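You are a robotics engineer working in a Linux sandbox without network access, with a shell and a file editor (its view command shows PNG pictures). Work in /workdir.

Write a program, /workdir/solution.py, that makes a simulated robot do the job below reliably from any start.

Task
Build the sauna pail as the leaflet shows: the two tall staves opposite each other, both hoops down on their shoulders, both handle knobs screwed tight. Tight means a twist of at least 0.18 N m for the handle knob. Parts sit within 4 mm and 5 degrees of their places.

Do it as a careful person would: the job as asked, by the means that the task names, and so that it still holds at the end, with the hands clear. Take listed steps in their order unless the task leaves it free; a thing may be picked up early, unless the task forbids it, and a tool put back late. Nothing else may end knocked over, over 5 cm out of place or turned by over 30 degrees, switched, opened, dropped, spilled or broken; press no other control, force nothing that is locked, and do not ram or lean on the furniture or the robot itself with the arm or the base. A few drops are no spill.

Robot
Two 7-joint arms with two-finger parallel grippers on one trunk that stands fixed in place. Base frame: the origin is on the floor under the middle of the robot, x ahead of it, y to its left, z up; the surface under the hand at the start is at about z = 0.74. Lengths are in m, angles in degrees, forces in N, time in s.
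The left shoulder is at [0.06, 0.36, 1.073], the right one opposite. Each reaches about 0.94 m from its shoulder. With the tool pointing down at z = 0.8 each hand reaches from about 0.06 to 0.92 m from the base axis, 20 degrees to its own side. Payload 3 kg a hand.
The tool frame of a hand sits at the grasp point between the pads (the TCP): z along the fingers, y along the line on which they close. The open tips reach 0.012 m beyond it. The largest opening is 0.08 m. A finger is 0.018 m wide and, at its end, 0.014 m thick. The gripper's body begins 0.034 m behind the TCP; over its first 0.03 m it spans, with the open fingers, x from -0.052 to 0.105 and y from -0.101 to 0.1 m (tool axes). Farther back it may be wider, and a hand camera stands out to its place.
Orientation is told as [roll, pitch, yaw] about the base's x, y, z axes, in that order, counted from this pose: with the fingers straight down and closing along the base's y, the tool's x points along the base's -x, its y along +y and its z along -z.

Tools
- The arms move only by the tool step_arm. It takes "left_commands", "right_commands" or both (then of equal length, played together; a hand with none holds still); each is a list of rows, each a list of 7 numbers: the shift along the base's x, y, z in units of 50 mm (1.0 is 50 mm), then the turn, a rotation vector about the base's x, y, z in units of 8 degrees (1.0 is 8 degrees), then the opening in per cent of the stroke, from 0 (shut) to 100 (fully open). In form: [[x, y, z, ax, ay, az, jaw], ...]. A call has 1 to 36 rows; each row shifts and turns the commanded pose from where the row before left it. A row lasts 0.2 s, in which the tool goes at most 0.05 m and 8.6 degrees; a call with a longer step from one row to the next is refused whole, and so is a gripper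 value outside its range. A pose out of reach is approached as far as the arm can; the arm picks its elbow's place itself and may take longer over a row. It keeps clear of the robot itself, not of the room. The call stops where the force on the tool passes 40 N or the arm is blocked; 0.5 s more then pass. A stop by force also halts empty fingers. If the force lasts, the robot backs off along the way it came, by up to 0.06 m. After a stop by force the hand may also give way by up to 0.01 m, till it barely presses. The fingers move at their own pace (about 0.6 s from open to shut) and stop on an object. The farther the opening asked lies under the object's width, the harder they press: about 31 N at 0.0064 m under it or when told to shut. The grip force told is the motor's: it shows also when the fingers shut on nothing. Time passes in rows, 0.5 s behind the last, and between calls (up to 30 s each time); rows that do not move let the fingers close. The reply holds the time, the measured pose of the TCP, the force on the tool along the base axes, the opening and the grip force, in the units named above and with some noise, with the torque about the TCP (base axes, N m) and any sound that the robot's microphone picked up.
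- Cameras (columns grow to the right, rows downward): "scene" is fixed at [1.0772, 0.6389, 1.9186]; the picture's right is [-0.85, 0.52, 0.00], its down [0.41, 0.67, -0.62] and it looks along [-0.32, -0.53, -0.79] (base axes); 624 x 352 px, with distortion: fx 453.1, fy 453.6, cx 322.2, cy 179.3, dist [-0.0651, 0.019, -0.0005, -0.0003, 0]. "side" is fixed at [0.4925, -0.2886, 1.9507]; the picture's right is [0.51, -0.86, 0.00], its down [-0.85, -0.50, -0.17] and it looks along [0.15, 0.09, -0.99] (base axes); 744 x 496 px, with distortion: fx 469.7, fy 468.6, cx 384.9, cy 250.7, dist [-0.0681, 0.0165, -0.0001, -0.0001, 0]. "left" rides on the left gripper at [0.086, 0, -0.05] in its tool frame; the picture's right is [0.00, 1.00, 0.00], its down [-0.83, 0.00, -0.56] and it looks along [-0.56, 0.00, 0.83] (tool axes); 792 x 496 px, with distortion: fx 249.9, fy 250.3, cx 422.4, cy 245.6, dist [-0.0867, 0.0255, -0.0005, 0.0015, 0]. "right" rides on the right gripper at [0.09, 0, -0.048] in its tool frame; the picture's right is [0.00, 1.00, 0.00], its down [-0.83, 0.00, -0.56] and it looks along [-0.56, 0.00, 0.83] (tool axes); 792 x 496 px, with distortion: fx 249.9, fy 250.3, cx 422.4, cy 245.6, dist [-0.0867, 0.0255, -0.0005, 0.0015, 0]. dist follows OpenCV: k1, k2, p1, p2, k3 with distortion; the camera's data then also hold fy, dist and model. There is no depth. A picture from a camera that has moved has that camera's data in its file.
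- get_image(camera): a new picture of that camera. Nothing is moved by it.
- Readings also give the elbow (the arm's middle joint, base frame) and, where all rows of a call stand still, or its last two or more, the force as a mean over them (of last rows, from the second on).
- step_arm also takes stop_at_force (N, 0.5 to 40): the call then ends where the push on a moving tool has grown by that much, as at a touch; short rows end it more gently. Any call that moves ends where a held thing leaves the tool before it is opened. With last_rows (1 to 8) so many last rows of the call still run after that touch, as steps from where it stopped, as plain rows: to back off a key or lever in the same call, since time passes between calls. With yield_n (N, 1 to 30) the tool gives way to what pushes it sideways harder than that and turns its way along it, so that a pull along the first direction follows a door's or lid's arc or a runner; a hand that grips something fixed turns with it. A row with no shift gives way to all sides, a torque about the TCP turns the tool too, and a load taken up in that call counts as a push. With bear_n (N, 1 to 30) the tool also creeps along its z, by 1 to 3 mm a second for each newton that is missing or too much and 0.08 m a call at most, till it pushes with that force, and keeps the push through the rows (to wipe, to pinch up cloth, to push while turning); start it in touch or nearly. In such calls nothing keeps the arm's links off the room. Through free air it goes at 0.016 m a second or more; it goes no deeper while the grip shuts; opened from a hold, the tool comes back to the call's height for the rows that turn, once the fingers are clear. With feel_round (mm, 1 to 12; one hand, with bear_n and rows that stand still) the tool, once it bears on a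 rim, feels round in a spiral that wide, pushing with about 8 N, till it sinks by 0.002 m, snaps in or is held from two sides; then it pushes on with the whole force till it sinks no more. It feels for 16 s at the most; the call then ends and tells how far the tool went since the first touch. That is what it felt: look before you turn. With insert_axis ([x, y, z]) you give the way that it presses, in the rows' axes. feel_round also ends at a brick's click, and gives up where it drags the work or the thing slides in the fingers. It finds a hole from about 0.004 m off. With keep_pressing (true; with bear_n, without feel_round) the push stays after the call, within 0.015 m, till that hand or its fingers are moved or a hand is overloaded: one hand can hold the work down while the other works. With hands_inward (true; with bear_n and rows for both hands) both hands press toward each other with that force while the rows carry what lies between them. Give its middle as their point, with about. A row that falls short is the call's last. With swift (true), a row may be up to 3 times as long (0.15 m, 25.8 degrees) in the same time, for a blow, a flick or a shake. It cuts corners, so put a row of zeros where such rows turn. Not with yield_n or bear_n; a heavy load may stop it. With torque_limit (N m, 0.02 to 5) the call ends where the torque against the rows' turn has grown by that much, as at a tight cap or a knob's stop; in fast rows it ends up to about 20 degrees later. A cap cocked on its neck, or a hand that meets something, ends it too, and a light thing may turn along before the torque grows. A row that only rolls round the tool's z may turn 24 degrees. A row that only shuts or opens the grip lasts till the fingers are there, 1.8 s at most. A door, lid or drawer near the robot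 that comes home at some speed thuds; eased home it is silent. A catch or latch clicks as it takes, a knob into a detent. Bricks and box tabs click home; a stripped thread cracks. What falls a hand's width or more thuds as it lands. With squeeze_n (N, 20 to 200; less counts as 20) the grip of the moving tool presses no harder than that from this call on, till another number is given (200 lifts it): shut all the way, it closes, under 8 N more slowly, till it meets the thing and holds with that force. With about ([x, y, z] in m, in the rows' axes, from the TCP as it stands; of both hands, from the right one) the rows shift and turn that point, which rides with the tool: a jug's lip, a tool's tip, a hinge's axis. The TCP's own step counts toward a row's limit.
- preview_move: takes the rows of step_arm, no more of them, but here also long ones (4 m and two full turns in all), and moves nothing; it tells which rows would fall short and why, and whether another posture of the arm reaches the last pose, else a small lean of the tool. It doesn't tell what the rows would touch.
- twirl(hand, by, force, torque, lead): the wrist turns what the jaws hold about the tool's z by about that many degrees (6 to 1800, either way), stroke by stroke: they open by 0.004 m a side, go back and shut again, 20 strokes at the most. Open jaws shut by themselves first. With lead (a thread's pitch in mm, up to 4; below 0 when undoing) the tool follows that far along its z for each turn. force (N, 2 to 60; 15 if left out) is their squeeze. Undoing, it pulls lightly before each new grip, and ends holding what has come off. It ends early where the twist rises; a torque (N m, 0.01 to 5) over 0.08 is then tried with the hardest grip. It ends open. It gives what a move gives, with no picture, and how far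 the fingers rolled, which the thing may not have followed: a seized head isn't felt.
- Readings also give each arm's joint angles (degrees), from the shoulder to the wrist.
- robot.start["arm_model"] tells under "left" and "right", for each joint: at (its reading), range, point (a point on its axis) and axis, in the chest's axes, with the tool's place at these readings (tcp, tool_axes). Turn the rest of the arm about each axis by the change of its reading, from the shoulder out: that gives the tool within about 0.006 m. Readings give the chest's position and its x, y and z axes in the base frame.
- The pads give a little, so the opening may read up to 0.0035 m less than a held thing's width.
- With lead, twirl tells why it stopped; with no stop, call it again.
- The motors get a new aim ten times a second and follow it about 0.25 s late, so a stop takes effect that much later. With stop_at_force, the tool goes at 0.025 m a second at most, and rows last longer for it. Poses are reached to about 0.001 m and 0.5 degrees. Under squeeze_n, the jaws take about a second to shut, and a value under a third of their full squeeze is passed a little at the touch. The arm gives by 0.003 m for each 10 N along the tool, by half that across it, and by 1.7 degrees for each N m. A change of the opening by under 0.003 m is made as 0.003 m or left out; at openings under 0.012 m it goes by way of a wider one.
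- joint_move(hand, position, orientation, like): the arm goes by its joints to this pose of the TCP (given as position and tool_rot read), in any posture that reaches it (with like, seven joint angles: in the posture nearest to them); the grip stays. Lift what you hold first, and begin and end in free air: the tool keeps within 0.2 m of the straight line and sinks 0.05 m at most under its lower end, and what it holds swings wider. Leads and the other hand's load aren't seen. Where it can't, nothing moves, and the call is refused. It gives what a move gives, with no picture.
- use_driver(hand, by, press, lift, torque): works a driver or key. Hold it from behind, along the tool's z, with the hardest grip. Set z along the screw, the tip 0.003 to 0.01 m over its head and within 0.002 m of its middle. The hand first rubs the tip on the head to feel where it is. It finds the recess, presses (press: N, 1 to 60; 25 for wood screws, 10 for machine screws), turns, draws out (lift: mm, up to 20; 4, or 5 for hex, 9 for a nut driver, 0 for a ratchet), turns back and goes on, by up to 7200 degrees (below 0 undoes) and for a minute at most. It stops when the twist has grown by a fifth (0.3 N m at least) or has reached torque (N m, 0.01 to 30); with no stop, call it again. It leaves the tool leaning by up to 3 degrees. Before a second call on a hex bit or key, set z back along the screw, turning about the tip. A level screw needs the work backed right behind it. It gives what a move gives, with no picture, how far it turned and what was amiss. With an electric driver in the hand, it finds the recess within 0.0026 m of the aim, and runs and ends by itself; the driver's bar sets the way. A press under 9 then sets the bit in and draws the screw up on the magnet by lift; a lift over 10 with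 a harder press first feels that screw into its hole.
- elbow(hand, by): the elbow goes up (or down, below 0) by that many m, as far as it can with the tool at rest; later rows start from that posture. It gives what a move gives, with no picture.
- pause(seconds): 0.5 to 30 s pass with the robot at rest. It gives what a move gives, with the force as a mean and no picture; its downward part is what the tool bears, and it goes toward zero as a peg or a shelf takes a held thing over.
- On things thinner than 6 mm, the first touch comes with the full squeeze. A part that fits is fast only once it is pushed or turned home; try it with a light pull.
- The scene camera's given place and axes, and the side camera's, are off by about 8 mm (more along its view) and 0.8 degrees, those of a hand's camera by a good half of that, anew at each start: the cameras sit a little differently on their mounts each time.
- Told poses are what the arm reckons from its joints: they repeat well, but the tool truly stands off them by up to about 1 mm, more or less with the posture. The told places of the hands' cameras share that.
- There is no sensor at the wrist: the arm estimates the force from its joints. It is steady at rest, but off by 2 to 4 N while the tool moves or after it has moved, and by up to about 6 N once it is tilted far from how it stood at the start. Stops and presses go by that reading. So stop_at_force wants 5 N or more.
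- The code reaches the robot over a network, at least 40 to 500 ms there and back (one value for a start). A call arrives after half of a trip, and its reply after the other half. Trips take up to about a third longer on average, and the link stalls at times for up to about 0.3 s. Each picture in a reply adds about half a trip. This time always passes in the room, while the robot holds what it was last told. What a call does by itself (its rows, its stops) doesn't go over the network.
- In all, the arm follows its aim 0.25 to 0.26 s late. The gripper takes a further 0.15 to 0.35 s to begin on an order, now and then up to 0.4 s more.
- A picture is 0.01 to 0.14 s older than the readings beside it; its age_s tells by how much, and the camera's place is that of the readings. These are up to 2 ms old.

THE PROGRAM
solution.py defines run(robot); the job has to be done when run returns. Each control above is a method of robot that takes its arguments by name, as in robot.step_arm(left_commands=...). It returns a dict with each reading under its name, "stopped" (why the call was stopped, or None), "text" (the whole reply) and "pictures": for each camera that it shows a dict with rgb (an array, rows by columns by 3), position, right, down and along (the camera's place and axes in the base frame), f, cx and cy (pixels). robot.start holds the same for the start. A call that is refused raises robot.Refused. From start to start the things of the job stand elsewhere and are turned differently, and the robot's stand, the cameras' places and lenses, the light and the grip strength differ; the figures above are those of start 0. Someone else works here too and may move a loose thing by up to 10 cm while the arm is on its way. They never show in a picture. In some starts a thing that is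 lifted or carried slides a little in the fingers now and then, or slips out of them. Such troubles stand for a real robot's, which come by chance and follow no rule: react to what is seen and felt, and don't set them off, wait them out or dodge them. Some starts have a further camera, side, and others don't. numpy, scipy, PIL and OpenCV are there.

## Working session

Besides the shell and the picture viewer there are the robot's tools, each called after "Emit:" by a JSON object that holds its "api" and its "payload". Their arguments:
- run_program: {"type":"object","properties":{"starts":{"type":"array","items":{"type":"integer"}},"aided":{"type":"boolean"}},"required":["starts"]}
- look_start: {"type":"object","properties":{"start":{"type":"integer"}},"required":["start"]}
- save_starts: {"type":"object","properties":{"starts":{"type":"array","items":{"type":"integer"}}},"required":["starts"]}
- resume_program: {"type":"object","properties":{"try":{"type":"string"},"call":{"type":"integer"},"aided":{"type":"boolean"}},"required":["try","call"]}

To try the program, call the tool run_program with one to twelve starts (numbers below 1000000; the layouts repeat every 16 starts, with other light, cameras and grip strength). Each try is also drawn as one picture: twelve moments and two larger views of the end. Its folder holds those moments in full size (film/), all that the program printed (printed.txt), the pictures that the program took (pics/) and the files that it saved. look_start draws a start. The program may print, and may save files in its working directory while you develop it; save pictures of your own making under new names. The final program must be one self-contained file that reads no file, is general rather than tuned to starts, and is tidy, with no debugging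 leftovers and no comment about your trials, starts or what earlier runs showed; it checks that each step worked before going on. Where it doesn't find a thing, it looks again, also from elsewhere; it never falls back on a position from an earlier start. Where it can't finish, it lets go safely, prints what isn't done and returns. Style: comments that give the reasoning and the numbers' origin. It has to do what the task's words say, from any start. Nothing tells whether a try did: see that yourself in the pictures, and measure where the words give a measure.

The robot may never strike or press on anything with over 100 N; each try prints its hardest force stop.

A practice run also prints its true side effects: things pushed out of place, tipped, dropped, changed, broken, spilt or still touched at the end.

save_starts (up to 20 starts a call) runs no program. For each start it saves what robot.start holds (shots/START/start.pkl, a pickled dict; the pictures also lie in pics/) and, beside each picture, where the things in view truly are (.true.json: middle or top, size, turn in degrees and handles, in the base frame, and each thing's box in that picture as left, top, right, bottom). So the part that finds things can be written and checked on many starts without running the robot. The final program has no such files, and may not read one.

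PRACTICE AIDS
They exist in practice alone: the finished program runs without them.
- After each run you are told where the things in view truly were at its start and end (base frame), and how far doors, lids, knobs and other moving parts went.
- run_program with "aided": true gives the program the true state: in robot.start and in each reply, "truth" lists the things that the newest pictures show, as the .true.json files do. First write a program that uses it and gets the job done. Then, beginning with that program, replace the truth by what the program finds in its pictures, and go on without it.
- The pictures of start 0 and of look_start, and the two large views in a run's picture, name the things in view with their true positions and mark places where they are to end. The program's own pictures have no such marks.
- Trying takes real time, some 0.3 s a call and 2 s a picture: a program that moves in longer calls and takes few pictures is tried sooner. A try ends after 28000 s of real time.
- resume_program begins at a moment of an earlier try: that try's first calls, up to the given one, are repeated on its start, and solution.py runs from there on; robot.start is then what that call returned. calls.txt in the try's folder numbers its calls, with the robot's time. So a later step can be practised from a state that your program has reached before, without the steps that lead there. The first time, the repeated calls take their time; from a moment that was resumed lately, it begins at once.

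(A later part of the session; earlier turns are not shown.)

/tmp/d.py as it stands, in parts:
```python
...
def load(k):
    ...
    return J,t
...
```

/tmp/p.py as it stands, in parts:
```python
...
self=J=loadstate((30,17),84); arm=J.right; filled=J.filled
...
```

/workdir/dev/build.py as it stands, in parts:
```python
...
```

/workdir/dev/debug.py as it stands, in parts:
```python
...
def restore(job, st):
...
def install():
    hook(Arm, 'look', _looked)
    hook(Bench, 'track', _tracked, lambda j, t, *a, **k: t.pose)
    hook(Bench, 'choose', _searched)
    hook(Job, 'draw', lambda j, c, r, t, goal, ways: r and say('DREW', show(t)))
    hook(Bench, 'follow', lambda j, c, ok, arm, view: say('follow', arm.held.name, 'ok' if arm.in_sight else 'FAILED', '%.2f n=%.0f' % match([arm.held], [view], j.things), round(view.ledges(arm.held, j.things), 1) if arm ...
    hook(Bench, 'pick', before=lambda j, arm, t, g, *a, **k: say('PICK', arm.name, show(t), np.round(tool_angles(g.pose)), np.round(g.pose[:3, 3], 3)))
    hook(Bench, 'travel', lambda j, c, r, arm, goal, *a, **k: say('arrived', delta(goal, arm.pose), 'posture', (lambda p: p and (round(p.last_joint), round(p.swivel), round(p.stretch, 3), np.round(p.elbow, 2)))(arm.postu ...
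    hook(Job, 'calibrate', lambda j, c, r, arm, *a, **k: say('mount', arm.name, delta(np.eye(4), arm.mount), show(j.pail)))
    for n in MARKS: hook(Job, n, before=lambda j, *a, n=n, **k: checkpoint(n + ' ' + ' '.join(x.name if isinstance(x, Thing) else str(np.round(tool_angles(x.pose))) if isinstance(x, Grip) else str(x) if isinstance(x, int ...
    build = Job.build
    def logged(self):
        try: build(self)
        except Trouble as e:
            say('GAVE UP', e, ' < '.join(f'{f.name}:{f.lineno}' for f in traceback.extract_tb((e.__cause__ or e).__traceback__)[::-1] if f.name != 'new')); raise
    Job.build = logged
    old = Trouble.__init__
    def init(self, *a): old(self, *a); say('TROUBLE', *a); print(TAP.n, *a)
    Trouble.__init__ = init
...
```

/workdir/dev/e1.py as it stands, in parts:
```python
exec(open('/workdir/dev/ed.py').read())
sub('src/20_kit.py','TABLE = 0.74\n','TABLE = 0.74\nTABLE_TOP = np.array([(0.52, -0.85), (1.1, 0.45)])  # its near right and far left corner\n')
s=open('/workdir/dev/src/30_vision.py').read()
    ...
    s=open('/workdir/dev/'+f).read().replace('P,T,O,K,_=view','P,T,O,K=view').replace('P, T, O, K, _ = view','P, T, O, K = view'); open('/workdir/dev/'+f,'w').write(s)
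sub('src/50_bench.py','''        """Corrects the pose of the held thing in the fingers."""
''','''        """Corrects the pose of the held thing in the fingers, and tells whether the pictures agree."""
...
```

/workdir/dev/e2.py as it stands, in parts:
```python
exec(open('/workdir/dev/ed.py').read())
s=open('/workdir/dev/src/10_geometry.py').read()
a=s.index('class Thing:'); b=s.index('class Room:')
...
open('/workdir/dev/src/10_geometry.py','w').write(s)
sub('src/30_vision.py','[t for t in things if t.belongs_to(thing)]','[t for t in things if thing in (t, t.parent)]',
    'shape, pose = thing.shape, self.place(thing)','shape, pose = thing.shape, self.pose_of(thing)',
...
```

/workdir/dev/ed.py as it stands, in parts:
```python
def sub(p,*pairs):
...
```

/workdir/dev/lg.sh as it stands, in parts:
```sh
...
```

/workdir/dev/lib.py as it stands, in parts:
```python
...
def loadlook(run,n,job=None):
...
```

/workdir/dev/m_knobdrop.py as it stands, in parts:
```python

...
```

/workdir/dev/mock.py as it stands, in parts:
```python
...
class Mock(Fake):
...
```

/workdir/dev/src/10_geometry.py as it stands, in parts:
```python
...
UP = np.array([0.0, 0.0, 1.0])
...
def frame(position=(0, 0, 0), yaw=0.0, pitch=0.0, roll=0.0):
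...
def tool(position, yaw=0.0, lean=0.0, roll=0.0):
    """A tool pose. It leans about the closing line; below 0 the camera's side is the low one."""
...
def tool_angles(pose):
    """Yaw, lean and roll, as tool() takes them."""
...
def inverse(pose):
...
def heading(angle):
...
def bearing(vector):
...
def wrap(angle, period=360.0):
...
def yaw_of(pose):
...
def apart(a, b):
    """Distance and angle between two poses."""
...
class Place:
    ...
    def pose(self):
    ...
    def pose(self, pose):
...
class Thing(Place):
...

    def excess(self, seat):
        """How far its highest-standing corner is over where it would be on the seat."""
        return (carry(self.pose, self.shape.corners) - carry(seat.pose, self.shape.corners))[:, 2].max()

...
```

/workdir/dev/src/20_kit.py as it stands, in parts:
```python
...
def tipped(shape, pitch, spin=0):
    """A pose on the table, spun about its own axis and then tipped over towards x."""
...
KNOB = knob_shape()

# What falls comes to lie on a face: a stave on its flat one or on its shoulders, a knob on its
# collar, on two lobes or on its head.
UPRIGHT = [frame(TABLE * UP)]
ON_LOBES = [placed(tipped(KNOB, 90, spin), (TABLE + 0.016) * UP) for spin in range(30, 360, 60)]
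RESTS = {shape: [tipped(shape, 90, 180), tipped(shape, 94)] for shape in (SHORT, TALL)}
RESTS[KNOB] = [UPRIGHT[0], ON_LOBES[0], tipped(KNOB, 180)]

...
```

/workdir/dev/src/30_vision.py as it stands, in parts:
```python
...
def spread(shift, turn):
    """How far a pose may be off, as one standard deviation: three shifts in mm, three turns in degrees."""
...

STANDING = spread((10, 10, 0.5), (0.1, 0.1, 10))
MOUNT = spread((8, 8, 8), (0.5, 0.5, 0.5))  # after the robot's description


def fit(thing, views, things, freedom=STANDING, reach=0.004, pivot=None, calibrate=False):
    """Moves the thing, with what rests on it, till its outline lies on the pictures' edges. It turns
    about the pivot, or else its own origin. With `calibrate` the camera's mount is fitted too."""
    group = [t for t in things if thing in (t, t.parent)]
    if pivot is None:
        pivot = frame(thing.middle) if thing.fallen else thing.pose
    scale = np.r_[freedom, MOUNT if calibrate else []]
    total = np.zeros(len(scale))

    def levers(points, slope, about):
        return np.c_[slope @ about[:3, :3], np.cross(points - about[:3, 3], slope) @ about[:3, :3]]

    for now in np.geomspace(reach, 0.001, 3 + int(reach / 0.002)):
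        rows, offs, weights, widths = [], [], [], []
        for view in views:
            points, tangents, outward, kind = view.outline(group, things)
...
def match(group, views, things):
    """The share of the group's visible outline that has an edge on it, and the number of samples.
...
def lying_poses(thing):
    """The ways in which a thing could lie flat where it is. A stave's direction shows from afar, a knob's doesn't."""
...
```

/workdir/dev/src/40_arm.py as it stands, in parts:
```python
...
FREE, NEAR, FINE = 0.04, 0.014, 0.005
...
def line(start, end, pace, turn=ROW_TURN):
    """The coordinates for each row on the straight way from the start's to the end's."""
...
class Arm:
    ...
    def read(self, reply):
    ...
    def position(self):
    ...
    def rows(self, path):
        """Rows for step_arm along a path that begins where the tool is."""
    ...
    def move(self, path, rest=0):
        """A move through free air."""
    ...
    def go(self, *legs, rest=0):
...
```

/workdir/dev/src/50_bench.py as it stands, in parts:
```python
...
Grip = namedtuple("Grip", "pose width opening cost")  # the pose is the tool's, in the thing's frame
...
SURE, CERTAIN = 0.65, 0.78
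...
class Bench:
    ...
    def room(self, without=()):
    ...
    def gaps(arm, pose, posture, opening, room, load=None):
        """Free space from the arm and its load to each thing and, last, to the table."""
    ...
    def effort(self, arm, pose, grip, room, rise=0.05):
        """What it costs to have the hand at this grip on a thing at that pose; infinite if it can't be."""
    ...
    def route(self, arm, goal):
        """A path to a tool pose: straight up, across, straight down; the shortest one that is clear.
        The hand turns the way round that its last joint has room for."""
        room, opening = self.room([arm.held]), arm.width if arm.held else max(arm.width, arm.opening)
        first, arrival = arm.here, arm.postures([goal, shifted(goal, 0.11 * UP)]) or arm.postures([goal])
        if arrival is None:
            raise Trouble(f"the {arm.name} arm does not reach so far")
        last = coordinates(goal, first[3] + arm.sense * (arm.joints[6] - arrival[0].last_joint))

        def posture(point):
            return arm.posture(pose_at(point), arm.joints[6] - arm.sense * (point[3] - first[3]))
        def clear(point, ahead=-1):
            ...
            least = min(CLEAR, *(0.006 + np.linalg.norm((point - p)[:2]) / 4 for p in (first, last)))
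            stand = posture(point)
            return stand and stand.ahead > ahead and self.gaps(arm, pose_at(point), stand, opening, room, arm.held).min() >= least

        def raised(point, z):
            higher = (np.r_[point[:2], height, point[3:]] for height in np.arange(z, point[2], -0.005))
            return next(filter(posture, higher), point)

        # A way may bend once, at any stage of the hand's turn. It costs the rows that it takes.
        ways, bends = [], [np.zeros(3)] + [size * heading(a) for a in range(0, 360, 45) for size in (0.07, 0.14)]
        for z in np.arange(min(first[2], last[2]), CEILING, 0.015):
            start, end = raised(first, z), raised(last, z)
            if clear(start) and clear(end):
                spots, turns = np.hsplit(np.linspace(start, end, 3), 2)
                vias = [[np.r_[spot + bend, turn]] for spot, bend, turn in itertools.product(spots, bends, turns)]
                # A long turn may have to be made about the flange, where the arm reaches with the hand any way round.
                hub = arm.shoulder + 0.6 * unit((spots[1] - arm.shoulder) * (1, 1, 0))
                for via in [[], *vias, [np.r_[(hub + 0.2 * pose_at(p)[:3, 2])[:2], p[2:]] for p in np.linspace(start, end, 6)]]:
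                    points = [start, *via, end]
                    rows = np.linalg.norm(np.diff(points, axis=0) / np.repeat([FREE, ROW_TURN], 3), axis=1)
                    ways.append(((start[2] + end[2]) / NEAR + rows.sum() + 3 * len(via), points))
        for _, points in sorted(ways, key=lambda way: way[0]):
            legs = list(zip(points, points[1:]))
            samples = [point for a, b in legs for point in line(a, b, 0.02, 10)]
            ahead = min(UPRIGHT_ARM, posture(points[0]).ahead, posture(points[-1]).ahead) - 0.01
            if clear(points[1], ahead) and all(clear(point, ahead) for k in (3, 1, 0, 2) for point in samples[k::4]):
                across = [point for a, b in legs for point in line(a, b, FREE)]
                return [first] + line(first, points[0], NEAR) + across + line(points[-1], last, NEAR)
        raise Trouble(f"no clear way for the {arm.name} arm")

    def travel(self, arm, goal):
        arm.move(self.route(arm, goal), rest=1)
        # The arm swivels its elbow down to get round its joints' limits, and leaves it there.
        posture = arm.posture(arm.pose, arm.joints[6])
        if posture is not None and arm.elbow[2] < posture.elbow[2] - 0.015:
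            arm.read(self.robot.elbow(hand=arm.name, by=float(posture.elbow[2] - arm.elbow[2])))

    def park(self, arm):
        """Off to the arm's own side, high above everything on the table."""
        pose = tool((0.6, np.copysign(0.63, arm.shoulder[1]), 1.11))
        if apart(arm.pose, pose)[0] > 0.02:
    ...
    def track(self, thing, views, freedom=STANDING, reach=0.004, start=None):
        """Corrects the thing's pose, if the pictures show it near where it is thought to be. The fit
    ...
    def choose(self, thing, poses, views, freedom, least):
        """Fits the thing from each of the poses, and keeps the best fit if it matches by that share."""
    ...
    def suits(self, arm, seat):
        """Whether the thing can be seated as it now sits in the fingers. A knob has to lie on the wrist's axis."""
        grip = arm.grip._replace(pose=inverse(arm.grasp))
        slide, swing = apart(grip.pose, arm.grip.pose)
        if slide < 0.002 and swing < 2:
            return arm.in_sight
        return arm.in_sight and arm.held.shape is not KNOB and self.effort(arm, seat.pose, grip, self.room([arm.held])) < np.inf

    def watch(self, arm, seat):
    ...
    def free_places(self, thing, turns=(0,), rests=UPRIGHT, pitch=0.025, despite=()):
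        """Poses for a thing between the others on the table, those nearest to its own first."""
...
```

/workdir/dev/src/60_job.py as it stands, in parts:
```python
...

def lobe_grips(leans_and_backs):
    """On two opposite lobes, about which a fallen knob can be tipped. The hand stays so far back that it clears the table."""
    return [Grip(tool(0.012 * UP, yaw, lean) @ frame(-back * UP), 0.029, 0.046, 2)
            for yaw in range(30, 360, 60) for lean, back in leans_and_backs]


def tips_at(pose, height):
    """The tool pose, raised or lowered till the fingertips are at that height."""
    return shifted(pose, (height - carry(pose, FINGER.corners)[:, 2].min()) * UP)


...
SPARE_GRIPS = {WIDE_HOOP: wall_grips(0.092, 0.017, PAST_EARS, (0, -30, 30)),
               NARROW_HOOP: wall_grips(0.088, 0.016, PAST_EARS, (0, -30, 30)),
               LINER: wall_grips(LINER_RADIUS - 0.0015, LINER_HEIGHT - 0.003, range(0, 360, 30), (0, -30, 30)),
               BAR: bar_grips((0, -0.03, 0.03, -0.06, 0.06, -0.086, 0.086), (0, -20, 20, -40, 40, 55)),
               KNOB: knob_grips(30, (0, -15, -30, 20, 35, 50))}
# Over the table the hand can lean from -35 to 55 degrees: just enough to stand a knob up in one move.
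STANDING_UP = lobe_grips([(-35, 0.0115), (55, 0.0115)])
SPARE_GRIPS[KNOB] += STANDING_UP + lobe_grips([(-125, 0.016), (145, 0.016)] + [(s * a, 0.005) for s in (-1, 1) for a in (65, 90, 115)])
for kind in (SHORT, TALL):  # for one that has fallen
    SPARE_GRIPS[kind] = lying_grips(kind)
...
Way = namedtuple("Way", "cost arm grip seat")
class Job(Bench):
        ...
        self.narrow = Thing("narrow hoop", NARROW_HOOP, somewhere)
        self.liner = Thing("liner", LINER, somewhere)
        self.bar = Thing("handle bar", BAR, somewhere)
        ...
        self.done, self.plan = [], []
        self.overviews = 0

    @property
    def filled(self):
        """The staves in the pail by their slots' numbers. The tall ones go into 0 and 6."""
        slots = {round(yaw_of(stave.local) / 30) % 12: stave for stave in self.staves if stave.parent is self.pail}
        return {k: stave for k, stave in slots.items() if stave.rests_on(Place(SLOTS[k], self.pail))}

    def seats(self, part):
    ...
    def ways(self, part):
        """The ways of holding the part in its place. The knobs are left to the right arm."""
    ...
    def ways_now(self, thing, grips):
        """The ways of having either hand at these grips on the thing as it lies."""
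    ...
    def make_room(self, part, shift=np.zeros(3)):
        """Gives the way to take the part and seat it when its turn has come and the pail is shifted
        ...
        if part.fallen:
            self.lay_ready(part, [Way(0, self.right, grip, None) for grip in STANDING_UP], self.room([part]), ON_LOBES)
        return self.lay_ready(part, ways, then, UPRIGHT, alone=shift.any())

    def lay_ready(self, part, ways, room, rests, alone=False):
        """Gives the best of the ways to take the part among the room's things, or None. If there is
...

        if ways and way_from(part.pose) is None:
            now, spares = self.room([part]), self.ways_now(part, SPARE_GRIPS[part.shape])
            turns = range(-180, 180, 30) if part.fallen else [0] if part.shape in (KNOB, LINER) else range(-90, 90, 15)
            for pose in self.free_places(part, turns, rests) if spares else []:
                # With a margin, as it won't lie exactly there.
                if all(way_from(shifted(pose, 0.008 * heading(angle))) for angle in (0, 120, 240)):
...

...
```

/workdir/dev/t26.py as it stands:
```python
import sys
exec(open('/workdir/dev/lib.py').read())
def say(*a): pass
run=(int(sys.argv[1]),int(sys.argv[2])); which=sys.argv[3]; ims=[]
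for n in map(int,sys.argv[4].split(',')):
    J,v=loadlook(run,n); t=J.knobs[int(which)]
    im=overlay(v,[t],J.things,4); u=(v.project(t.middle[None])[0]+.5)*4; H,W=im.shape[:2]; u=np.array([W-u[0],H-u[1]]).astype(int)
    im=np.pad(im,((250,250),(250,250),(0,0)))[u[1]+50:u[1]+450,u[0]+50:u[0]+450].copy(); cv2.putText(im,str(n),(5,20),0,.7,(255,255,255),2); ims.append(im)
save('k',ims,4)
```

```bash
cd /workdir/dev; cat > /tmp/e.py <<'EOF'
exec(open('/workdir/dev/ed.py').read())
sub('src/60_job.py',
'''def lobe_grips(leans_and_backs):
    """On two opposite lobes, about which a fallen knob can be tipped. The hand stays so far back that it clears the table."""
    return [Grip(tool(0.012 * UP, yaw, lean) @ frame(-back * UP), 0.029, 0.046, 2)
            for yaw in range(30, 360, 60) for lean, back in leans_and_backs]
''',
'''def lobe_grips(leans_and_heights):
    """On two opposite lobes, about which a fallen knob can be tipped. 5 mm short of its axis the hand
    clears the table; much farther back the pads would squeeze the round knob out."""
    return [Grip(tool(np.sign(lean) * 0.005 * heading(yaw) + z * UP, yaw, lean), 0.029, 0.046, 2)
            for yaw in range(30, 360, 60) for lean, z in leans_and_heights]
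''',
'''STANDING_UP = lobe_grips([(-35, 0.0115), (55, 0.0115)])
SPARE_GRIPS[KNOB] += STANDING_UP + lobe_grips([(-125, 0.016), (145, 0.016)] + [(s * a, 0.005) for s in (-1, 1) for a in (65, 90, 115)])
''',
'''STANDING_UP = lobe_grips([(-35, 0.021), (55, 0.0185)])
SPARE_GRIPS[KNOB] += STANDING_UP + lobe_grips([(-125, 0.0015), (145, -0.001)] + [(s * a, 0.013) for s in (-1, 1) for a in (65, 90, 115)])
''')
EOF
python /tmp/e.py; cat > t28.py <<'EOF'
# dry run: knobs fallen at random places
import sys
seeds=range(int(sys.argv[1]),int(sys.argv[2]))
exec(open('/workdir/dev/mock.py').read())
for seed in seeds:
    rng=np.random.default_rng(seed)
    M=Mock(0); J=Job(M); M.job=J; restore(J,pickle.load(open('/workdir/runs/044_start31/state_324.pkl','rb'))); J.notes=[]
    t=J.right.lost; J.right.lost=None; t0=time.time()
    while True:
        t.pose=frame((rng.uniform(0.54,0.92),rng.uniform(-0.6,0.1),0),rng.uniform(0,360))@RESTS[KNOB][seed%3]
        if J.room([t]).gaps([(KNOB,t.pose)]).min()>0 and np.linalg.norm((t.position-J.pail.position)[:2])<0.25: break
    p=t.position.copy(); g=J.room([t]).gaps([(KNOB,t.pose)]).min()
    try: r='ok' if J.make_room(t) else 'NO WAY'
    except Trouble as e: r='TROUBLE '+str(e)
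    print(seed,['up','side','head'][seed%3],np.round(p[:2],2),f'from pail {np.linalg.norm((p-J.pail.position)[:2]):.3f} gap {g:.3f}',r,f't={M.t:.0f} cpu={time.time()-t0:.0f}',' '.join(J.notes),flush=True)
EOF
(OMP_NUM_THREADS=1 timeout 500 python t28.py 0 15 > /tmp/a.txt 2>&1 &); OMP_NUM_THREADS=1 timeout 500 python t28.py 15 30; sleep 5; cat /tmp/a.txt
```

```text
15 up [ 0.8  -0.03] from pail 0.203 gap 0.030 ok t=22 cpu=1 move first knob(l,6cm,0,lean-30)
16 side [ 0.6  -0.12] from pail 0.165 gap 0.030 ok t=40 cpu=151 move first knob(r,23cm,-30,lean-65) move first knob(r,3cm,-60,lean-35)
17 head [ 0.68 -0.45] from pail 0.237 gap 0.030 ok t=41 cpu=25 move first knob(r,7cm,-90,lean35) move first knob(r,2cm,-90,lean55)
18 up [ 0.69 -0.1 ] from pail 0.125 gap 0.015 ok t=23 cpu=4 move first knob(l,8cm,0,lean-35)
19 side [ 0.56 -0.38] from pail 0.234 gap 0.030 ok t=18 cpu=7 move first knob(r,2cm,-30,lean55)
0 up [ 0.78 -0.41] from pail 0.201 gap 0.030 ok t=15 cpu=2 move first knob(r,4cm,0,lean-15)
1 side [ 0.9  -0.38] from pail 0.237 gap 0.030 NO WAY t=0 cpu=1 
2 head [ 0.64 -0.39] from pail 0.195 gap 0.030 ok t=44 cpu=9 move first knob(r,4cm,-90,lean-55) move first knob(r,3cm,-60,lean55)
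3 up [ 0.58 -0.33] from pail 0.182 gap 0.030 ok t=0 cpu=0 
4 side [ 0.9  -0.24] from pail 0.171 gap 0.030 NO WAY t=0 cpu=0 
5 head [ 0.85 -0.03] from pail 0.217 gap 0.030 NO WAY t=0 cpu=0 
6 up [ 0.74 -0.36] from pail 0.143 gap 0.030 ok t=15 cpu=3 move first knob(r,8cm,0,lean-30)
7 side [ 0.63 -0.39] from pail 0.201 gap 0.030 ok t=22 cpu=2 move first knob(r,4cm,-90,lean-35)
8 head [ 0.71 -0.34] from pail 0.124 gap 0.014 ok t=51 cpu=58 move first knob(r,9cm,30,lean-55) move first knob(r,2cm,90,lean55)
9 up [ 0.87 -0.4 ] from pail 0.230 gap 0.030 ok t=22 cpu=1 move first knob(r,7cm,0,lean35)
10 side [ 0.6  -0.24] from pail 0.134 gap 0.014 ok t=41 cpu=90 move first knob(r,11cm,-90,lean-55) move first knob(r,3cm,-60,lean-35)
11 head [ 0.59 -0.25] from pail 0.144 gap 0.030 ok t=50 cpu=126 move first knob(r,10cm,180,lean-55) move first knob(r,3cm,-90,lean-35)
12 up [ 0.61 -0.36] from pail 0.183 gap 0.030 ok t=0 cpu=0 
13 side [ 0.57 -0.29] from pail 0.175 gap 0.030 NO WAY t=0 cpu=2 
14 head [ 0.86 -0.35] from pail 0.181 gap 0.030 NO WAY t=0 cpu=0 
```

```bash
cd /workdir/dev; cat > /tmp/e.py <<'EOF'
exec(open('/workdir/dev/ed.py').read())
sub('src/60_job.py',
'''            for pose in self.free_places(part, turns, rests) if spares else []:
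''','''            for pose in itertools.islice(self.free_places(part, turns, rests), 5000 if spares else 0):
''')
EOF
python /tmp/e.py; cd ..; python dev/build.py dev dev/m_knobdrop.py runs/036_start31 307
```

```text
(no output)
```

Emit:
{"api": "resume_program", "payload": {"try": "036_start31", "call": 307}}

```text
start 31: the program ran to its end; ended at 1112 s after 143 calls; force stops 0; side effects: none; picture: runs/045_start31/film.png
truly, at the start (base frame, m): pail bottom middle [0.729, -0.217, 0.754], turned -90.0 degrees; tall handle stave middle [0.629, 0.23, 0.866], turned 95.0 degrees; short stave middle [0.584, -0.04, 0.819], turned 95.0 degrees; short stave middle [0.58, 0.013, 0.819], turned 95.0 degrees; short stave middle [0.576, 0.066, 0.819], turned 95.0 degrees; short stave middle [0.572, 0.119, 0.819], turned 95.0 degrees; short stave middle [0.567, 0.172, 0.819], turned 95.0 degrees; tall handle stave middle [0.633, 0.177, 0.866], turned 95.0 degrees; short stave middle [0.563, 0.224, 0.819], turned 95.0 degrees; short stave middle [0.65, -0.034, 0.819], turned 95.0 degrees; short stave middle [0.646, 0.018, 0.819], turned 95.0 degrees; short stave middle [0.642, 0.071, 0.819], turned 95.0 degrees; short stave middle [0.637, 0.124, 0.819], turned 95.0 degrees; wide hoop middle [0.857, 0.065, 0.752], turned -122.0 degrees; narrow hoop middle [0.81, -0.45, 0.747], turned -90.0 degrees; pail liner middle [0.623, -0.593, 0.809], turned -79.0 degrees
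truly, at the end (base frame, m): pail bottom middle [0.73, -0.213, 0.754], turned -91.0 degrees; tall handle stave middle [0.657, -0.253, 0.867], turned 119.0 degrees; short stave middle [0.687, -0.284, 0.82], turned 149.0 degrees; short stave middle [0.728, -0.296, 0.82], turned 179.0 degrees; short stave middle [0.771, -0.286, 0.82], turned -152.0 degrees; short stave middle [0.658, -0.169, 0.82], turned 59.0 degrees; tall handle stave middle [0.804, -0.172, 0.867], turned -61.0 degrees; short stave middle [0.774, -0.141, 0.82], turned -31.0 degrees; short stave middle [0.647, -0.211, 0.82], turned 89.0 degrees; short stave middle [0.802, -0.256, 0.82], turned -122.0 degrees; short stave middle [0.732, -0.128, 0.82], turned -1.0 degrees; short stave middle [0.69, -0.139, 0.82], turned 29.0 degrees; wide hoop middle [0.73, -0.212, 0.81], turned 119.0 degrees; narrow hoop middle [0.729, -0.213, 0.865], turned -62.0 degrees; pail liner middle [0.734, -0.211, 0.837], turned -5.0 degrees; pail handle middle [0.73, -0.213, 0.97], turned -152.0 degrees
324 the first knob is not in the fingers
356 the first knob has slid in the fingers
377 the first knob is not where it was
384 the first knob has slid in the fingers
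solution.py:2047: UserWarning: Gimbal lock detected. Setting third angle to zero since it is not possible to uniquely determine all angles.
  c = before(self, *a, **k) if before else None
419 the first knob is not where it was
440 the first knob has slid in the fingers
440 the first knob has slid in the fingers
GAVE UP the first knob has slid in the fingers
undone ['the first knob', 'the second knob']
calls 450 clock 1111.5 cpu 53
```

```bash
cd /workdir; dev/lg.sh 045_start31 | grep -v -e arrived | awk '/DROPPED/,/STATE 384/' | grep -v 'rows=[1-9][0-9] .*g=0' | cut -c1-190 | head -60;  ls runs/045_start31/look* | xargs -n1 basename | tr -dc '0-9\n' | tr '\n' ' '
```

```text
 > DROPPED
 > STATE 324 locate 
#325 t=830.5 right rows=2 p=[0.702, -0.3788, 0.888] r=[0.0, -20.2, 106.8] F=[1.3, 1.5, 0.1] w=0.0503 g=0.1
 > search True 0.99 n=123 first knob [731.1 -474.2 760.3] yaw -13.0 tilt 180.0 mid [731. -474. 750.] xup -0.0
 > PICK right first knob [731.1 -474.2 760.3] yaw -13.0 tilt 180.0 [90. -55. 180.] [0. 0.005 0.002]
 > track first knob ok 1.00 n=34 moved [-0.1 0.1 -0.9] [-0. 0. 0.6] -> first knob [731. -474.3 761.2] yaw -13.6 tilt 180.0
#340 t=875.5 right rows=8 p=[0.7293, -0.4781, 0.7592] r=[-0.2, 55.1, -104.0] F=[-0.4, 1.5, 0.9] w=0.0462 g=0.1
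#341 t=876.9 right rows=2 p=[0.7293, -0.478, 0.7592] r=[-0.2, 55.1, -104.0] F=[-0.5, 1.6, 0.8] w=0.0288 g=43.3
#342 t=878.9 right rows=7 p=[0.7292, -0.4791, 0.8097] r=[-0.1, 55.1, -103.5] F=[0.1, 1.6, -0.8] w=0.0288 g=43.1
 > follow first knob ok 0.96 n=26 in hand [-0.4 0.8 0.3] [-0.1 -0.1 0.]
#344 t=886.8 right rows=34 p=[0.7286, -0.4976, 0.7912] r=[0.2, -34.9, 125.9] F=[0.2, 1.3, -1.5] w=0.0288 g=42.5
 > follow first knob ok 0.80 n=12 in hand [-0.4 0.8 0.3] [-0.1 -0.1 0.]
#346 t=889.4 right rows=9 touch p=[0.7316, -0.4969, 0.7598] r=[0.2, -35.4, 126.4] F=[-1.7, 1.4, 3.9] w=0.0288 g=43.2
#347 t=891.4 right rows=2 p=[0.7316, -0.4968, 0.7598] r=[0.2, -35.3, 126.4] F=[0.2, 0.8, 0.5] w=0.0457 g=0.1
#348 t=893.2 right rows=6 p=[0.731, -0.4975, 0.7983] r=[0.2, -35.3, 126.4] F=[0.5, 0.3, -1.5] w=0.0457 g=0.0
 > track first knob FAILED 0.39 n=43 moved [0. 0. 0.] [-0. -0. 0.] -> first knob [731.1 -499.2 756.] yaw -143.8 tilt 90.0
 > PICK right first knob [731.1 -499.2 756.] yaw -143.8 tilt 90.0 [90. 55. 0.] [0. 0.005 0.018]
 the right forearm leant on something, up to 6 N
#351 t=903.7 elbow right rows=0 {'by': 0.10606417506850718} p=[0.7224, -0.4839, 0.8039] r=[-0.2, -34.8, -53.8] F=[1.0, 0.0, 2.2] w=0.0457 g=0.0
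 the right forearm leant on something, up to 4 N
 > track first knob ok 0.68 n=56 moved [3.3 0.1 1.7] [0. -4.4 -0.] -> first knob [727.5 -499.7 756.1] yaw -148.2 tilt 90.0
#353 t=906.3 right rows=9 p=[0.7169, -0.4823, 0.7607] r=[0.2, -34.9, -58.2] F=[0.3, -0.6, 1.5] w=0.0457 g=0.1
#354 t=907.7 right rows=2 p=[0.7168, -0.4828, 0.7608] r=[0.3, -35.0, -58.2] F=[1.0, -0.6, 1.2] w=0.0285 g=42.7
#355 t=909.7 right rows=7 p=[0.717, -0.4837, 0.811] r=[0.3, -35.0, -58.2] F=[0.5, -0.5, -1.0] w=0.0285 g=43.0
 > follow first knob FAILED 0.15 n=22 in hand [-0. 0. 0.] [0. 0. 0.]
 > TROUBLE the first knob has slid in the fingers
 > STATE 356 put_back 
#357 t=911.9 right rows=3 p=[0.7174, -0.4833, 0.7902] r=[-0.2, -35.0, -58.3] F=[1.5, 0.5, -0.2] w=0.0285 g=42.8
 > follow first knob FAILED 0.18 n=26 in hand [-0. 0. 0.] [0. 0. 0.]
#359 t=915.2 right rows=9 touch p=[0.717, -0.4819, 0.7605] r=[-0.2, -35.0, -58.3] F=[-1.0, 1.1, 3.9] w=0.0285 g=42.7
#360 t=917.0 right rows=2 p=[0.7169, -0.4818, 0.7605] r=[-0.2, -35.0, -58.3] F=[1.1, 0.0, 0.1] w=0.0465 g=0.1
#361 t=918.8 right rows=6 p=[0.7171, -0.4818, 0.7984] r=[-0.2, -35.0, -58.3] F=[2.5, -0.5, -0.4] w=0.0465 g=0.1
 > track first knob FAILED 0.38 n=56 moved [0. 0. 0.] [0. 0. -0.] -> first knob [727.5 -499.7 756.1] yaw -148.2 tilt 90.0
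 > PICK right first knob [727.5 -499.7 756.1] yaw -148.2 tilt 90.0 [90. 55. 0.] [0. 0.005 0.018]
#363 t=921.0 right rows=3 p=[0.717, -0.4832, 0.8046] r=[0.4, -34.9, -58.1] F=[1.8, -0.7, -0.5] w=0.0465 g=0.0
 > track first knob FAILED 0.47 n=56 moved [0. 0. 0.] [0. -0. 0.] -> first knob [727.5 -499.7 756.1] yaw -148.2 tilt 90.0
#374 t=944.5 elbow right rows=0 {'by': 0.027477112918942614} p=[0.7244, -0.4896, 0.8497] r=[-0.5, 0.1, 90.2] F=[0.4, 0.4, -1.3] w=0.0465 g=0.0
 > search True 0.92 n=149 first knob [729.4 -499.4 756.] yaw -146.5 tilt 90.0 mid [724. -491. 756.] xup -0.87
 > TROUBLE the first knob is not where it was
 > PICK right first knob [729.4 -499.4 756.] yaw -146.5 tilt 90.0 [150. 55. 0.] [-0.004 0.002 0.018]
#379 t=960.6 elbow right rows=0 {'by': 0.030695844760107116} p=[0.7189, -0.4824, 0.8045] r=[-0.3, -35.1, -56.2] F=[1.4, 0.6, 1.1] w=0.0465 g=0.1
 > track first knob ok 0.68 n=56 moved [1. 1. 0.7] [3.7 -2.2 -0.] -> first knob [727.9 -499.6 755.6] yaw -150.8 tilt 90.0
#381 t=963.2 right rows=9 p=[0.7176, -0.4819, 0.7604] r=[0.4, -35.0, -60.9] F=[1.8, 0.8, 0.3] w=0.0465 g=0.1
#382 t=965.2 right rows=2 p=[0.7176, -0.4819, 0.7604] r=[0.4, -35.0, -60.9] F=[1.7, 0.8, 0.3] w=0.0285 g=43.3
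#383 t=967.2 right rows=7 p=[0.7193, -0.4836, 0.8111] r=[-0.1, -35.1, -60.5] F=[1.7, -0.3, -0.5] w=0.0285 g=43.2
 > follow first knob FAILED 0.12 n=22 in hand [0. -0. -0.] [0. 0. 0.]
 > TROUBLE the first knob has slid in the fingers
 > STATE 384 put_back 
309 311 313 315 317 321 327 329 331 333 335 337 339 343 345 349 352 356 358 362 364 366 368 370 372 375 377 380 384 386 390 393 397 399 403 406 408 411 413 415 417 419 422 424 427 429 431 433 435 440 444 448 
```

```bash
cd /workdir; python dev/t26.py 45 31 0 343,345,349,352,356,358,362,372,375,377,380,384;  dev/lg.sh 045_start31 | grep -A3 -e '^#350' -e '^#344' | cut -c1-230; grep -e '^#35[01]' runs/045_start31/log.txt | grep -o 'q=.*'
```

```text
#344 t=886.8 right rows=34 p=[0.7286, -0.4976, 0.7912] r=[0.2, -34.9, 125.9] F=[0.2, 1.3, -1.5] w=0.0288 g=42.5
 > arrived [-0.8 0.3 0.2] [0. 0.2 0.2] posture (-148, 3, (0.703), ([0.37, -0.46, 1.12])) elbow [0.36 -0.49 1.12]
 > follow first knob ok 0.80 n=12 in hand [-0.4 0.8 0.3] [-0.1 -0.1 0.]
#346 t=889.4 right rows=9 touch p=[0.7316, -0.4969, 0.7598] r=[0.2, -35.4, 126.4] F=[-1.7, 1.4, 3.9] w=0.0288 g=43.2
--
#350 t=900.9 right rows=29 p=[0.7219, -0.4846, 0.8044] r=[-0.2, -34.7, -53.9] F=[2.2, -1.1, 0.2] w=0.0457 g=0.1
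 the right forearm leant on something, up to 6 N
#351 t=903.7 elbow right rows=0 {'by': 0.10606417506850718} p=[0.7224, -0.4839, 0.8039] r=[-0.2, -34.8, -53.8] F=[1.0, 0.0, 2.2] w=0.0457 g=0.0
 the right forearm leant on something, up to 4 N
q=[47, 66, -53, 108, 58, 16, 21] stop=None
q=[9, 42, -22, 108, -54, 14, 101] stop=None
```

View /workdir/v/k.png

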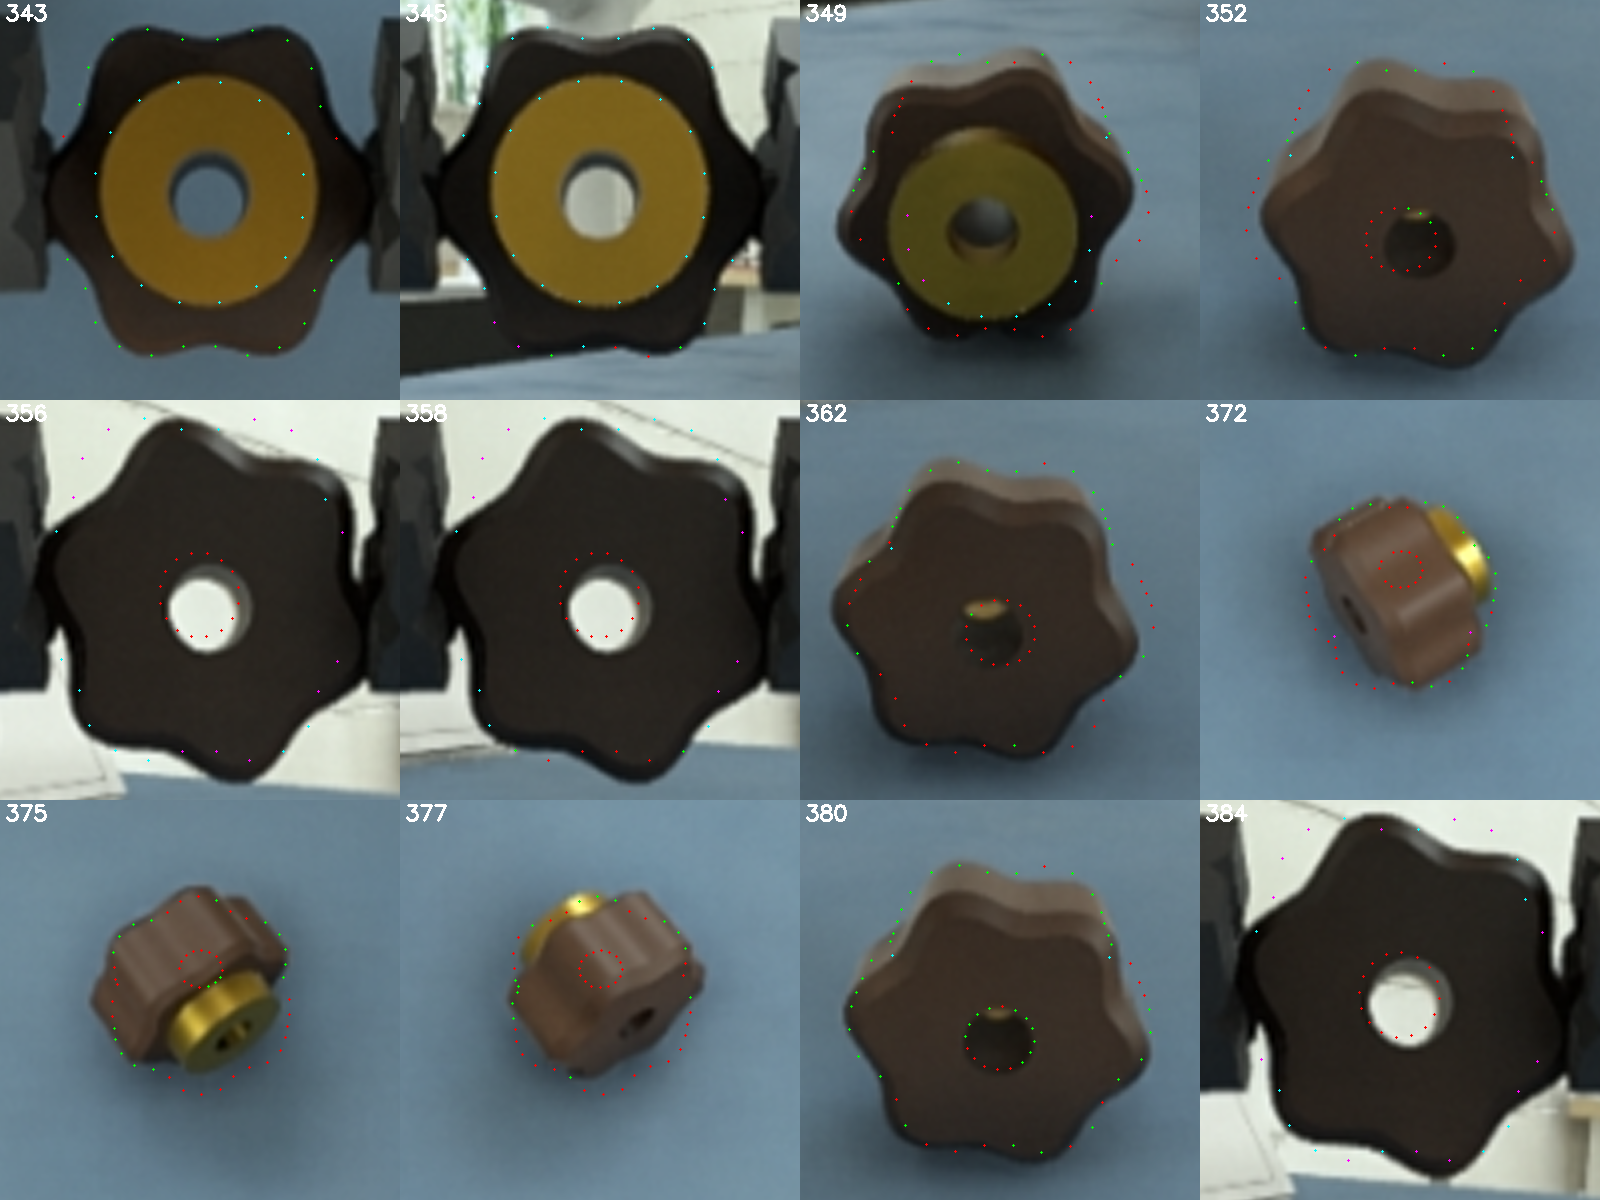

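```bash
cd /workdir; grep -c leant runs/03[05-9]_*/log.txt runs/04*/log.txt | grep -v ':0'; grep -h -B1 leant runs/03[56]_*/log.txt runs/039*/log.txt | sed -e "s/right joints allow.*\] |//; s/F=.*q=/q=/" | cut -c1-200 | head -20; python - <<'EOF'
import re,glob,numpy as np
v=[float(m) for f in glob.glob('/workdir/runs/03[56]_*/log.txt') for m in re.findall(r"elbow \w+ rows=0 \{'by': ([0-9.]+)",open(f).read())]
print(len(v),np.round(np.percentile(v,[50,90,99,100]),3))
EOF
grep -e '^#34[4-9]' -e '^#35[01]' runs/045_start31/log.txt | grep -o -e '^#[0-9]*' -e 'q=.*' | paste - - | head; grep -A1 -e '^#35[01]' runs/045_start31/log.txt | grep -v '^#' | cut -c1-200; grep arrived runs/045_start31/log.txt | sed -n 14,16p | cut -c1-220
```

```text
runs/035_start29/log.txt:2
runs/045_start31/log.txt:2
#230 t=615.6 step_arm right rows=36 {} p=[0.8008, 0.0303, 0.7988] r=[-0.1, 36.8, -145.7] q=[6, 70, 28, 68, -50, 14, -160] stop=None
     the right wrist leant on something, up to 9 N
#231 t=616.5 step_arm right rows=1 {} p=[0.8004, 0.0307, 0.7986] r=[0.0, 36.8, -145.7] q=[7, 70, 27, 68, -50, 13, -159] stop=None
     the right wrist leant on something, up to 6 N
210 [0.024 0.05  0.141 0.204]
#344	q=[-31, 69, 25, 53, -3, 88, -140] stop=None
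#345	#346
q=[-29, 76, 25, 46, -3, 90, -141] stop=None	#347
q=[-29, 75, 25, 46, -3, 90, -141] stop=None	#348
q=[-30, 70, 25, 50, -2, 90, -140] stop=None	#349
#350	q=[47, 66, -53, 108, 58, 16, 21] stop=None
#351	q=[9, 42, -22, 108, -54, 14, 101] stop=None
    right joints allow a turn about the tool's z of: [100.0, -310.0] | the right forearm leant on something, up to 6 N
    the right forearm leant on something, up to 4 N
  > arrived [-0.8  0.3  0.2] [0.  0.2 0.2] posture (-148, 3, np.float64(0.703), array([ 0.37, -0.46,  1.12])) elbow [ 0.36 -0.49  1.12]
  > arrived [-0.3  2.   1.3] [ 0.2  0.2 -0. ] posture (110, 2, np.float64(0.553), array([ 0.32, -0.4 ,  1.26])) elbow [ 0.33 -0.35  1.26]
  > arrived [1.2 0.1 0.3] [0.3 0.  0.1] posture (114, 0, np.float64(0.558), array([ 0.33, -0.41,  1.26])) elbow [ 0.33 -0.34  1.25]
```

```bash
cd /workdir/dev; cat > /tmp/e.py <<'EOF'
exec(open('/workdir/dev/ed.py').read())
sub('src/10_geometry.py',
'''    def excess(self, seat):''',
'''    @property
    def rolls(self):
        """Whether it is a knob that lies on its side."""
        return self.shape is KNOB and self.parent is None and abs(self.pose[2, 2]) < 0.5

    def excess(self, seat):''')
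sub('src/20_kit.py',
'''# What falls comes to lie on a face: a stave on its flat one or on its shoulders, a knob on its
# collar, on two lobes or on its head.
''','''# What falls comes to lie on a face: a stave on its flat one or on its shoulders, a knob on its
# collar, on its head, or on its side, where it rolls like a wheel of 16 mm radius.
''',
'''RESTS[KNOB] = [UPRIGHT[0], ON_LOBES[0], tipped(KNOB, 180)]''',
'''RESTS[KNOB] = [UPRIGHT[0], tipped(KNOB, 180), ON_LOBES[0], ON_LOBES[0] @ frame(yaw=30)]''')
sub('src/30_vision.py',
'''STANDING = spread((10, 10, 0.5), (0.1, 0.1, 10))
''','''STANDING = spread((10, 10, 0.5), (0.1, 0.1, 10))
ROLLING = spread((10, 10, 0.5), (15, 0.1, 10))
''',
'''        pivot = frame(thing.middle) if thing.fallen else thing.pose
    scale = np.r_[freedom, MOUNT if calibrate else []]
''','''        pivot = frame(thing.middle, bearing(thing.pose[:3, 2])) if thing.fallen else thing.pose
    scale = np.r_[ROLLING if thing.rolls else freedom, MOUNT if calibrate else []]
''')
sub('src/50_bench.py',
'''        """Whether the thing can be seated as it now sits in the fingers. A knob has to lie on the wrist's axis."""
        grip = arm.grip._replace(pose=inverse(arm.grasp))
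        slide, swing = apart(grip.pose, arm.grip.pose)
        if slide < 0.002 and swing < 2:
            return arm.in_sight
        return arm.in_sight and arm.held.shape is not KNOB and self.effort(arm, seat.pose, grip, self.room([arm.held])) < np.inf
''','''        """Whether the thing can be seated as it now sits in the fingers."""
        grip = arm.grip._replace(pose=inverse(arm.grasp))
        slide, swing = apart(grip.pose, arm.grip.pose)
        as_taken = slide < 0.002 and swing < 2
        if arm.held.shape is KNOB:  # it has to lie on the wrist's axis, unless it is only to be laid down
            return arm.in_sight and as_taken or seat.parent is None
        return arm.in_sight and (as_taken or self.effort(arm, seat.pose, grip, self.room([arm.held])) < np.inf)
''',
'''        """A path to a tool pose: straight up, across, straight down; the shortest one that is clear.
        The hand turns the way round that its last joint has room for."""''',
'''        """A path straight up and across, to where the tool can go straight down to its goal; the
        shortest one that is clear. The hand turns the way round that its last joint has room for."""''',
'''        # A way may bend once, at any stage of the hand's turn. It costs the rows that it takes.
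''','''        # A way may bend once, at any stage of the hand's turn. It costs the rows that it takes. In a long
        # turn the elbow may swivel far down, so that is better made above the pail's height.
''',
'''                    ways.append(((start[2] + end[2]) / NEAR + rows.sum() + 3 * len(via), points))
''','''                    low = abs(last[3] - first[3]) > 90 and z < 1.0
                    ways.append(((start[2] + end[2]) / NEAR + rows.sum() + 3 * len(via) + 50 * low, points))
''',
'''                return [first] + line(first, points[0], NEAR) + across + line(points[-1], last, NEAR)
''','''                return [first] + line(first, points[0], NEAR) + across
''',
'''        arm.move(self.route(arm, goal), rest=1)
        # The arm swivels its elbow down to get round its joints' limits, and leaves it there.
        posture''','''        arm.move(self.route(arm, goal), rest=1)
        self.raise_elbow(arm)
        if apart(arm.pose, goal)[0] > 0.004:
            arm.go((goal, NEAR), rest=1)
            self.raise_elbow(arm)

    def raise_elbow(self, arm):
        """The arm swivels its elbow down to get round its joints' limits, and leaves it there."""
        posture''')
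sub('src/60_job.py',
'''def tips_at(pose, height):''',
'''def roll_of(thing):
    """How far a knob on its side has rolled from lying on two lobes; nothing for anything else."""
    return frame(yaw=wrap(bearing(thing.pose[2]) - 30, 60) if thing.rolls else 0)


def levelled(thing, grips):
    """The pads close level, however a knob has rolled."""
    return [grip._replace(pose=roll_of(thing) @ grip.pose) for grip in grips]


def tips_at(pose, height):''',
'''            self.lay_ready(part, [Way(0, self.right, grip, None) for grip in STANDING_UP], self.room([part]), ON_LOBES)
''','''            standing_up = [Way(0, self.right, grip, None) for grip in levelled(part, STANDING_UP)]
            self.lay_ready(part, standing_up, self.room([part]), [rest @ inverse(roll_of(part)) for rest in ON_LOBES])
''',
'''self.ways_now(part, SPARE_GRIPS[part.shape])''','''self.ways_now(part, levelled(part, SPARE_GRIPS[part.shape]))''')
EOF
python /tmp/e.py; cat > t27.py <<'EOF'
import sys
exec(open('/workdir/dev/lib.py').read())
def say(*a): pass
for n in (349,352,362,380):
    J,v=loadlook((45,31),n); t=J.knobs[0]; p=t.pose
    ok=J.track(t,[v],reach=0.01 if n in(349,362) else 0.004); print(n,ok,match([t],[v],J.things),np.round(t.middle*1e3,1),round(bearing(t.pose[:3,2]),1),round(yaw_of(roll_of(t)),1), [np.round(tool_angles(t.pose@g.pose)) for g in levelled(t,STANDING_UP)[:12] if abs(tool_angles(t.pose@g.pose)[2])<40])
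J,v=loadlook((45,31),372); t=J.knobs[0]; vs=[loadlook((45,31),n,J)[1] for n in (372,375,377)]; t0=time.time()
print(J.choose(t,lying_poses(t),vs,STANDING,SURE),match([t],vs,J.things),np.round(t.middle*1e3,1),round(bearing(t.pose[:3,2]),1),round(yaw_of(roll_of(t)),1),time.time()-t0)
EOF
python t27.py
```

```text
349 True (np.float64(0.8352941176470589), np.float64(42.5)) [ 723.4 -491.3  755.8] 126.7 11.0 [array([-53., -35.,  -0.]), array([127.,  55.,   0.])]
352 True (np.float64(0.8703703703703703), np.float64(54.0)) [ 723.3 -491.4  755.9] 127.3 10.5 [array([-53., -35.,  -0.]), array([127.,  55.,   0.])]
362 False (np.float64(0.37777777777777777), np.float64(56.25)) [ 722.2 -491.2  756.1] 121.8 0.0 [array([-58., -35.,   0.]), array([122.,  55.,   0.])]
380 True (np.float64(0.8378378378378378), np.float64(55.5)) [ 723.9 -490.8  755.8] 124.2 10.1 [array([-56., -35.,  -0.]), array([124.,  55.,  -0.])]
True (np.float64(0.9372937293729373), np.float64(151.5)) [ 723.8 -491.2  755.9] 125.1 9.2 5.848729848861694
```

```bash
cd /workdir; sed -i 's/np.round(tool_angles(g.pose)), np.round(g.pose/np.round(tool_angles(t.pose @ g.pose)), np.round(g.pose/' dev/debug.py; python dev/build.py dev dev/m_knobdrop.py runs/036_start31 307
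```

```text
(no output)
```

Emit:
{"api": "resume_program", "payload": {"try": "036_start31", "call": 307}}

```text
start 31: the program ran to its end; ended at 1147 s after 108 calls; force stops 0; side effects: none; picture: runs/046_start31/film.png
truly, at the start (base frame, m): pail bottom middle [0.729, -0.217, 0.754], turned -90.0 degrees; tall handle stave middle [0.629, 0.23, 0.866], turned 95.0 degrees; short stave middle [0.584, -0.04, 0.819], turned 95.0 degrees; short stave middle [0.58, 0.013, 0.819], turned 95.0 degrees; short stave middle [0.576, 0.066, 0.819], turned 95.0 degrees; short stave middle [0.572, 0.119, 0.819], turned 95.0 degrees; short stave middle [0.567, 0.172, 0.819], turned 95.0 degrees; tall handle stave middle [0.633, 0.177, 0.866], turned 95.0 degrees; short stave middle [0.563, 0.224, 0.819], turned 95.0 degrees; short stave middle [0.65, -0.034, 0.819], turned 95.0 degrees; short stave middle [0.646, 0.018, 0.819], turned 95.0 degrees; short stave middle [0.642, 0.071, 0.819], turned 95.0 degrees; short stave middle [0.637, 0.124, 0.819], turned 95.0 degrees; wide hoop middle [0.857, 0.065, 0.752], turned -122.0 degrees; narrow hoop middle [0.81, -0.45, 0.747], turned -90.0 degrees; pail liner middle [0.623, -0.593, 0.809], turned -79.0 degrees
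truly, at the end (base frame, m): pail bottom middle [0.782, -0.199, 0.754], turned -86.0 degrees; tall handle stave middle [0.713, -0.245, 0.867], turned 124.0 degrees; short stave middle [0.745, -0.274, 0.82], turned 153.0 degrees; short stave middle [0.788, -0.282, 0.82], turned -177.0 degrees; short stave middle [0.829, -0.269, 0.82], turned -146.0 degrees; short stave middle [0.708, -0.161, 0.82], turned 64.0 degrees; tall handle stave middle [0.855, -0.151, 0.867], turned -57.0 degrees; short stave middle [0.82, -0.123, 0.82], turned -26.0 degrees; short stave middle [0.699, -0.203, 0.82], turned 94.0 degrees; short stave middle [0.778, -0.115, 0.82], turned 2.0 degrees; short stave middle [0.736, -0.128, 0.82], turned 34.0 degrees; wide hoop middle [0.783, -0.199, 0.81], turned 124.0 degrees; narrow hoop middle [0.784, -0.198, 0.865], turned -57.0 degrees; pail liner middle [0.786, -0.196, 0.837], turned 0.0 degrees; pail handle middle [0.789, -0.197, 0.982], turned -144.0 degrees; handle knob middle [0.626, -0.457, 0.75], turned -64.0 degrees
324 the first knob is not in the fingers
362 no clear way for the right arm
374 no clear way for the right arm
386 no clear way for the right arm
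403 the right arm fell short
403 the right arm does not reach so far
403 the right arm does not reach so far
GAVE UP the right arm does not reach so far
404 the right arm does not reach so far
415 the right arm fell short
undone ['the first knob', 'the second knob']
calls 415 clock 1147.2 cpu 187
```

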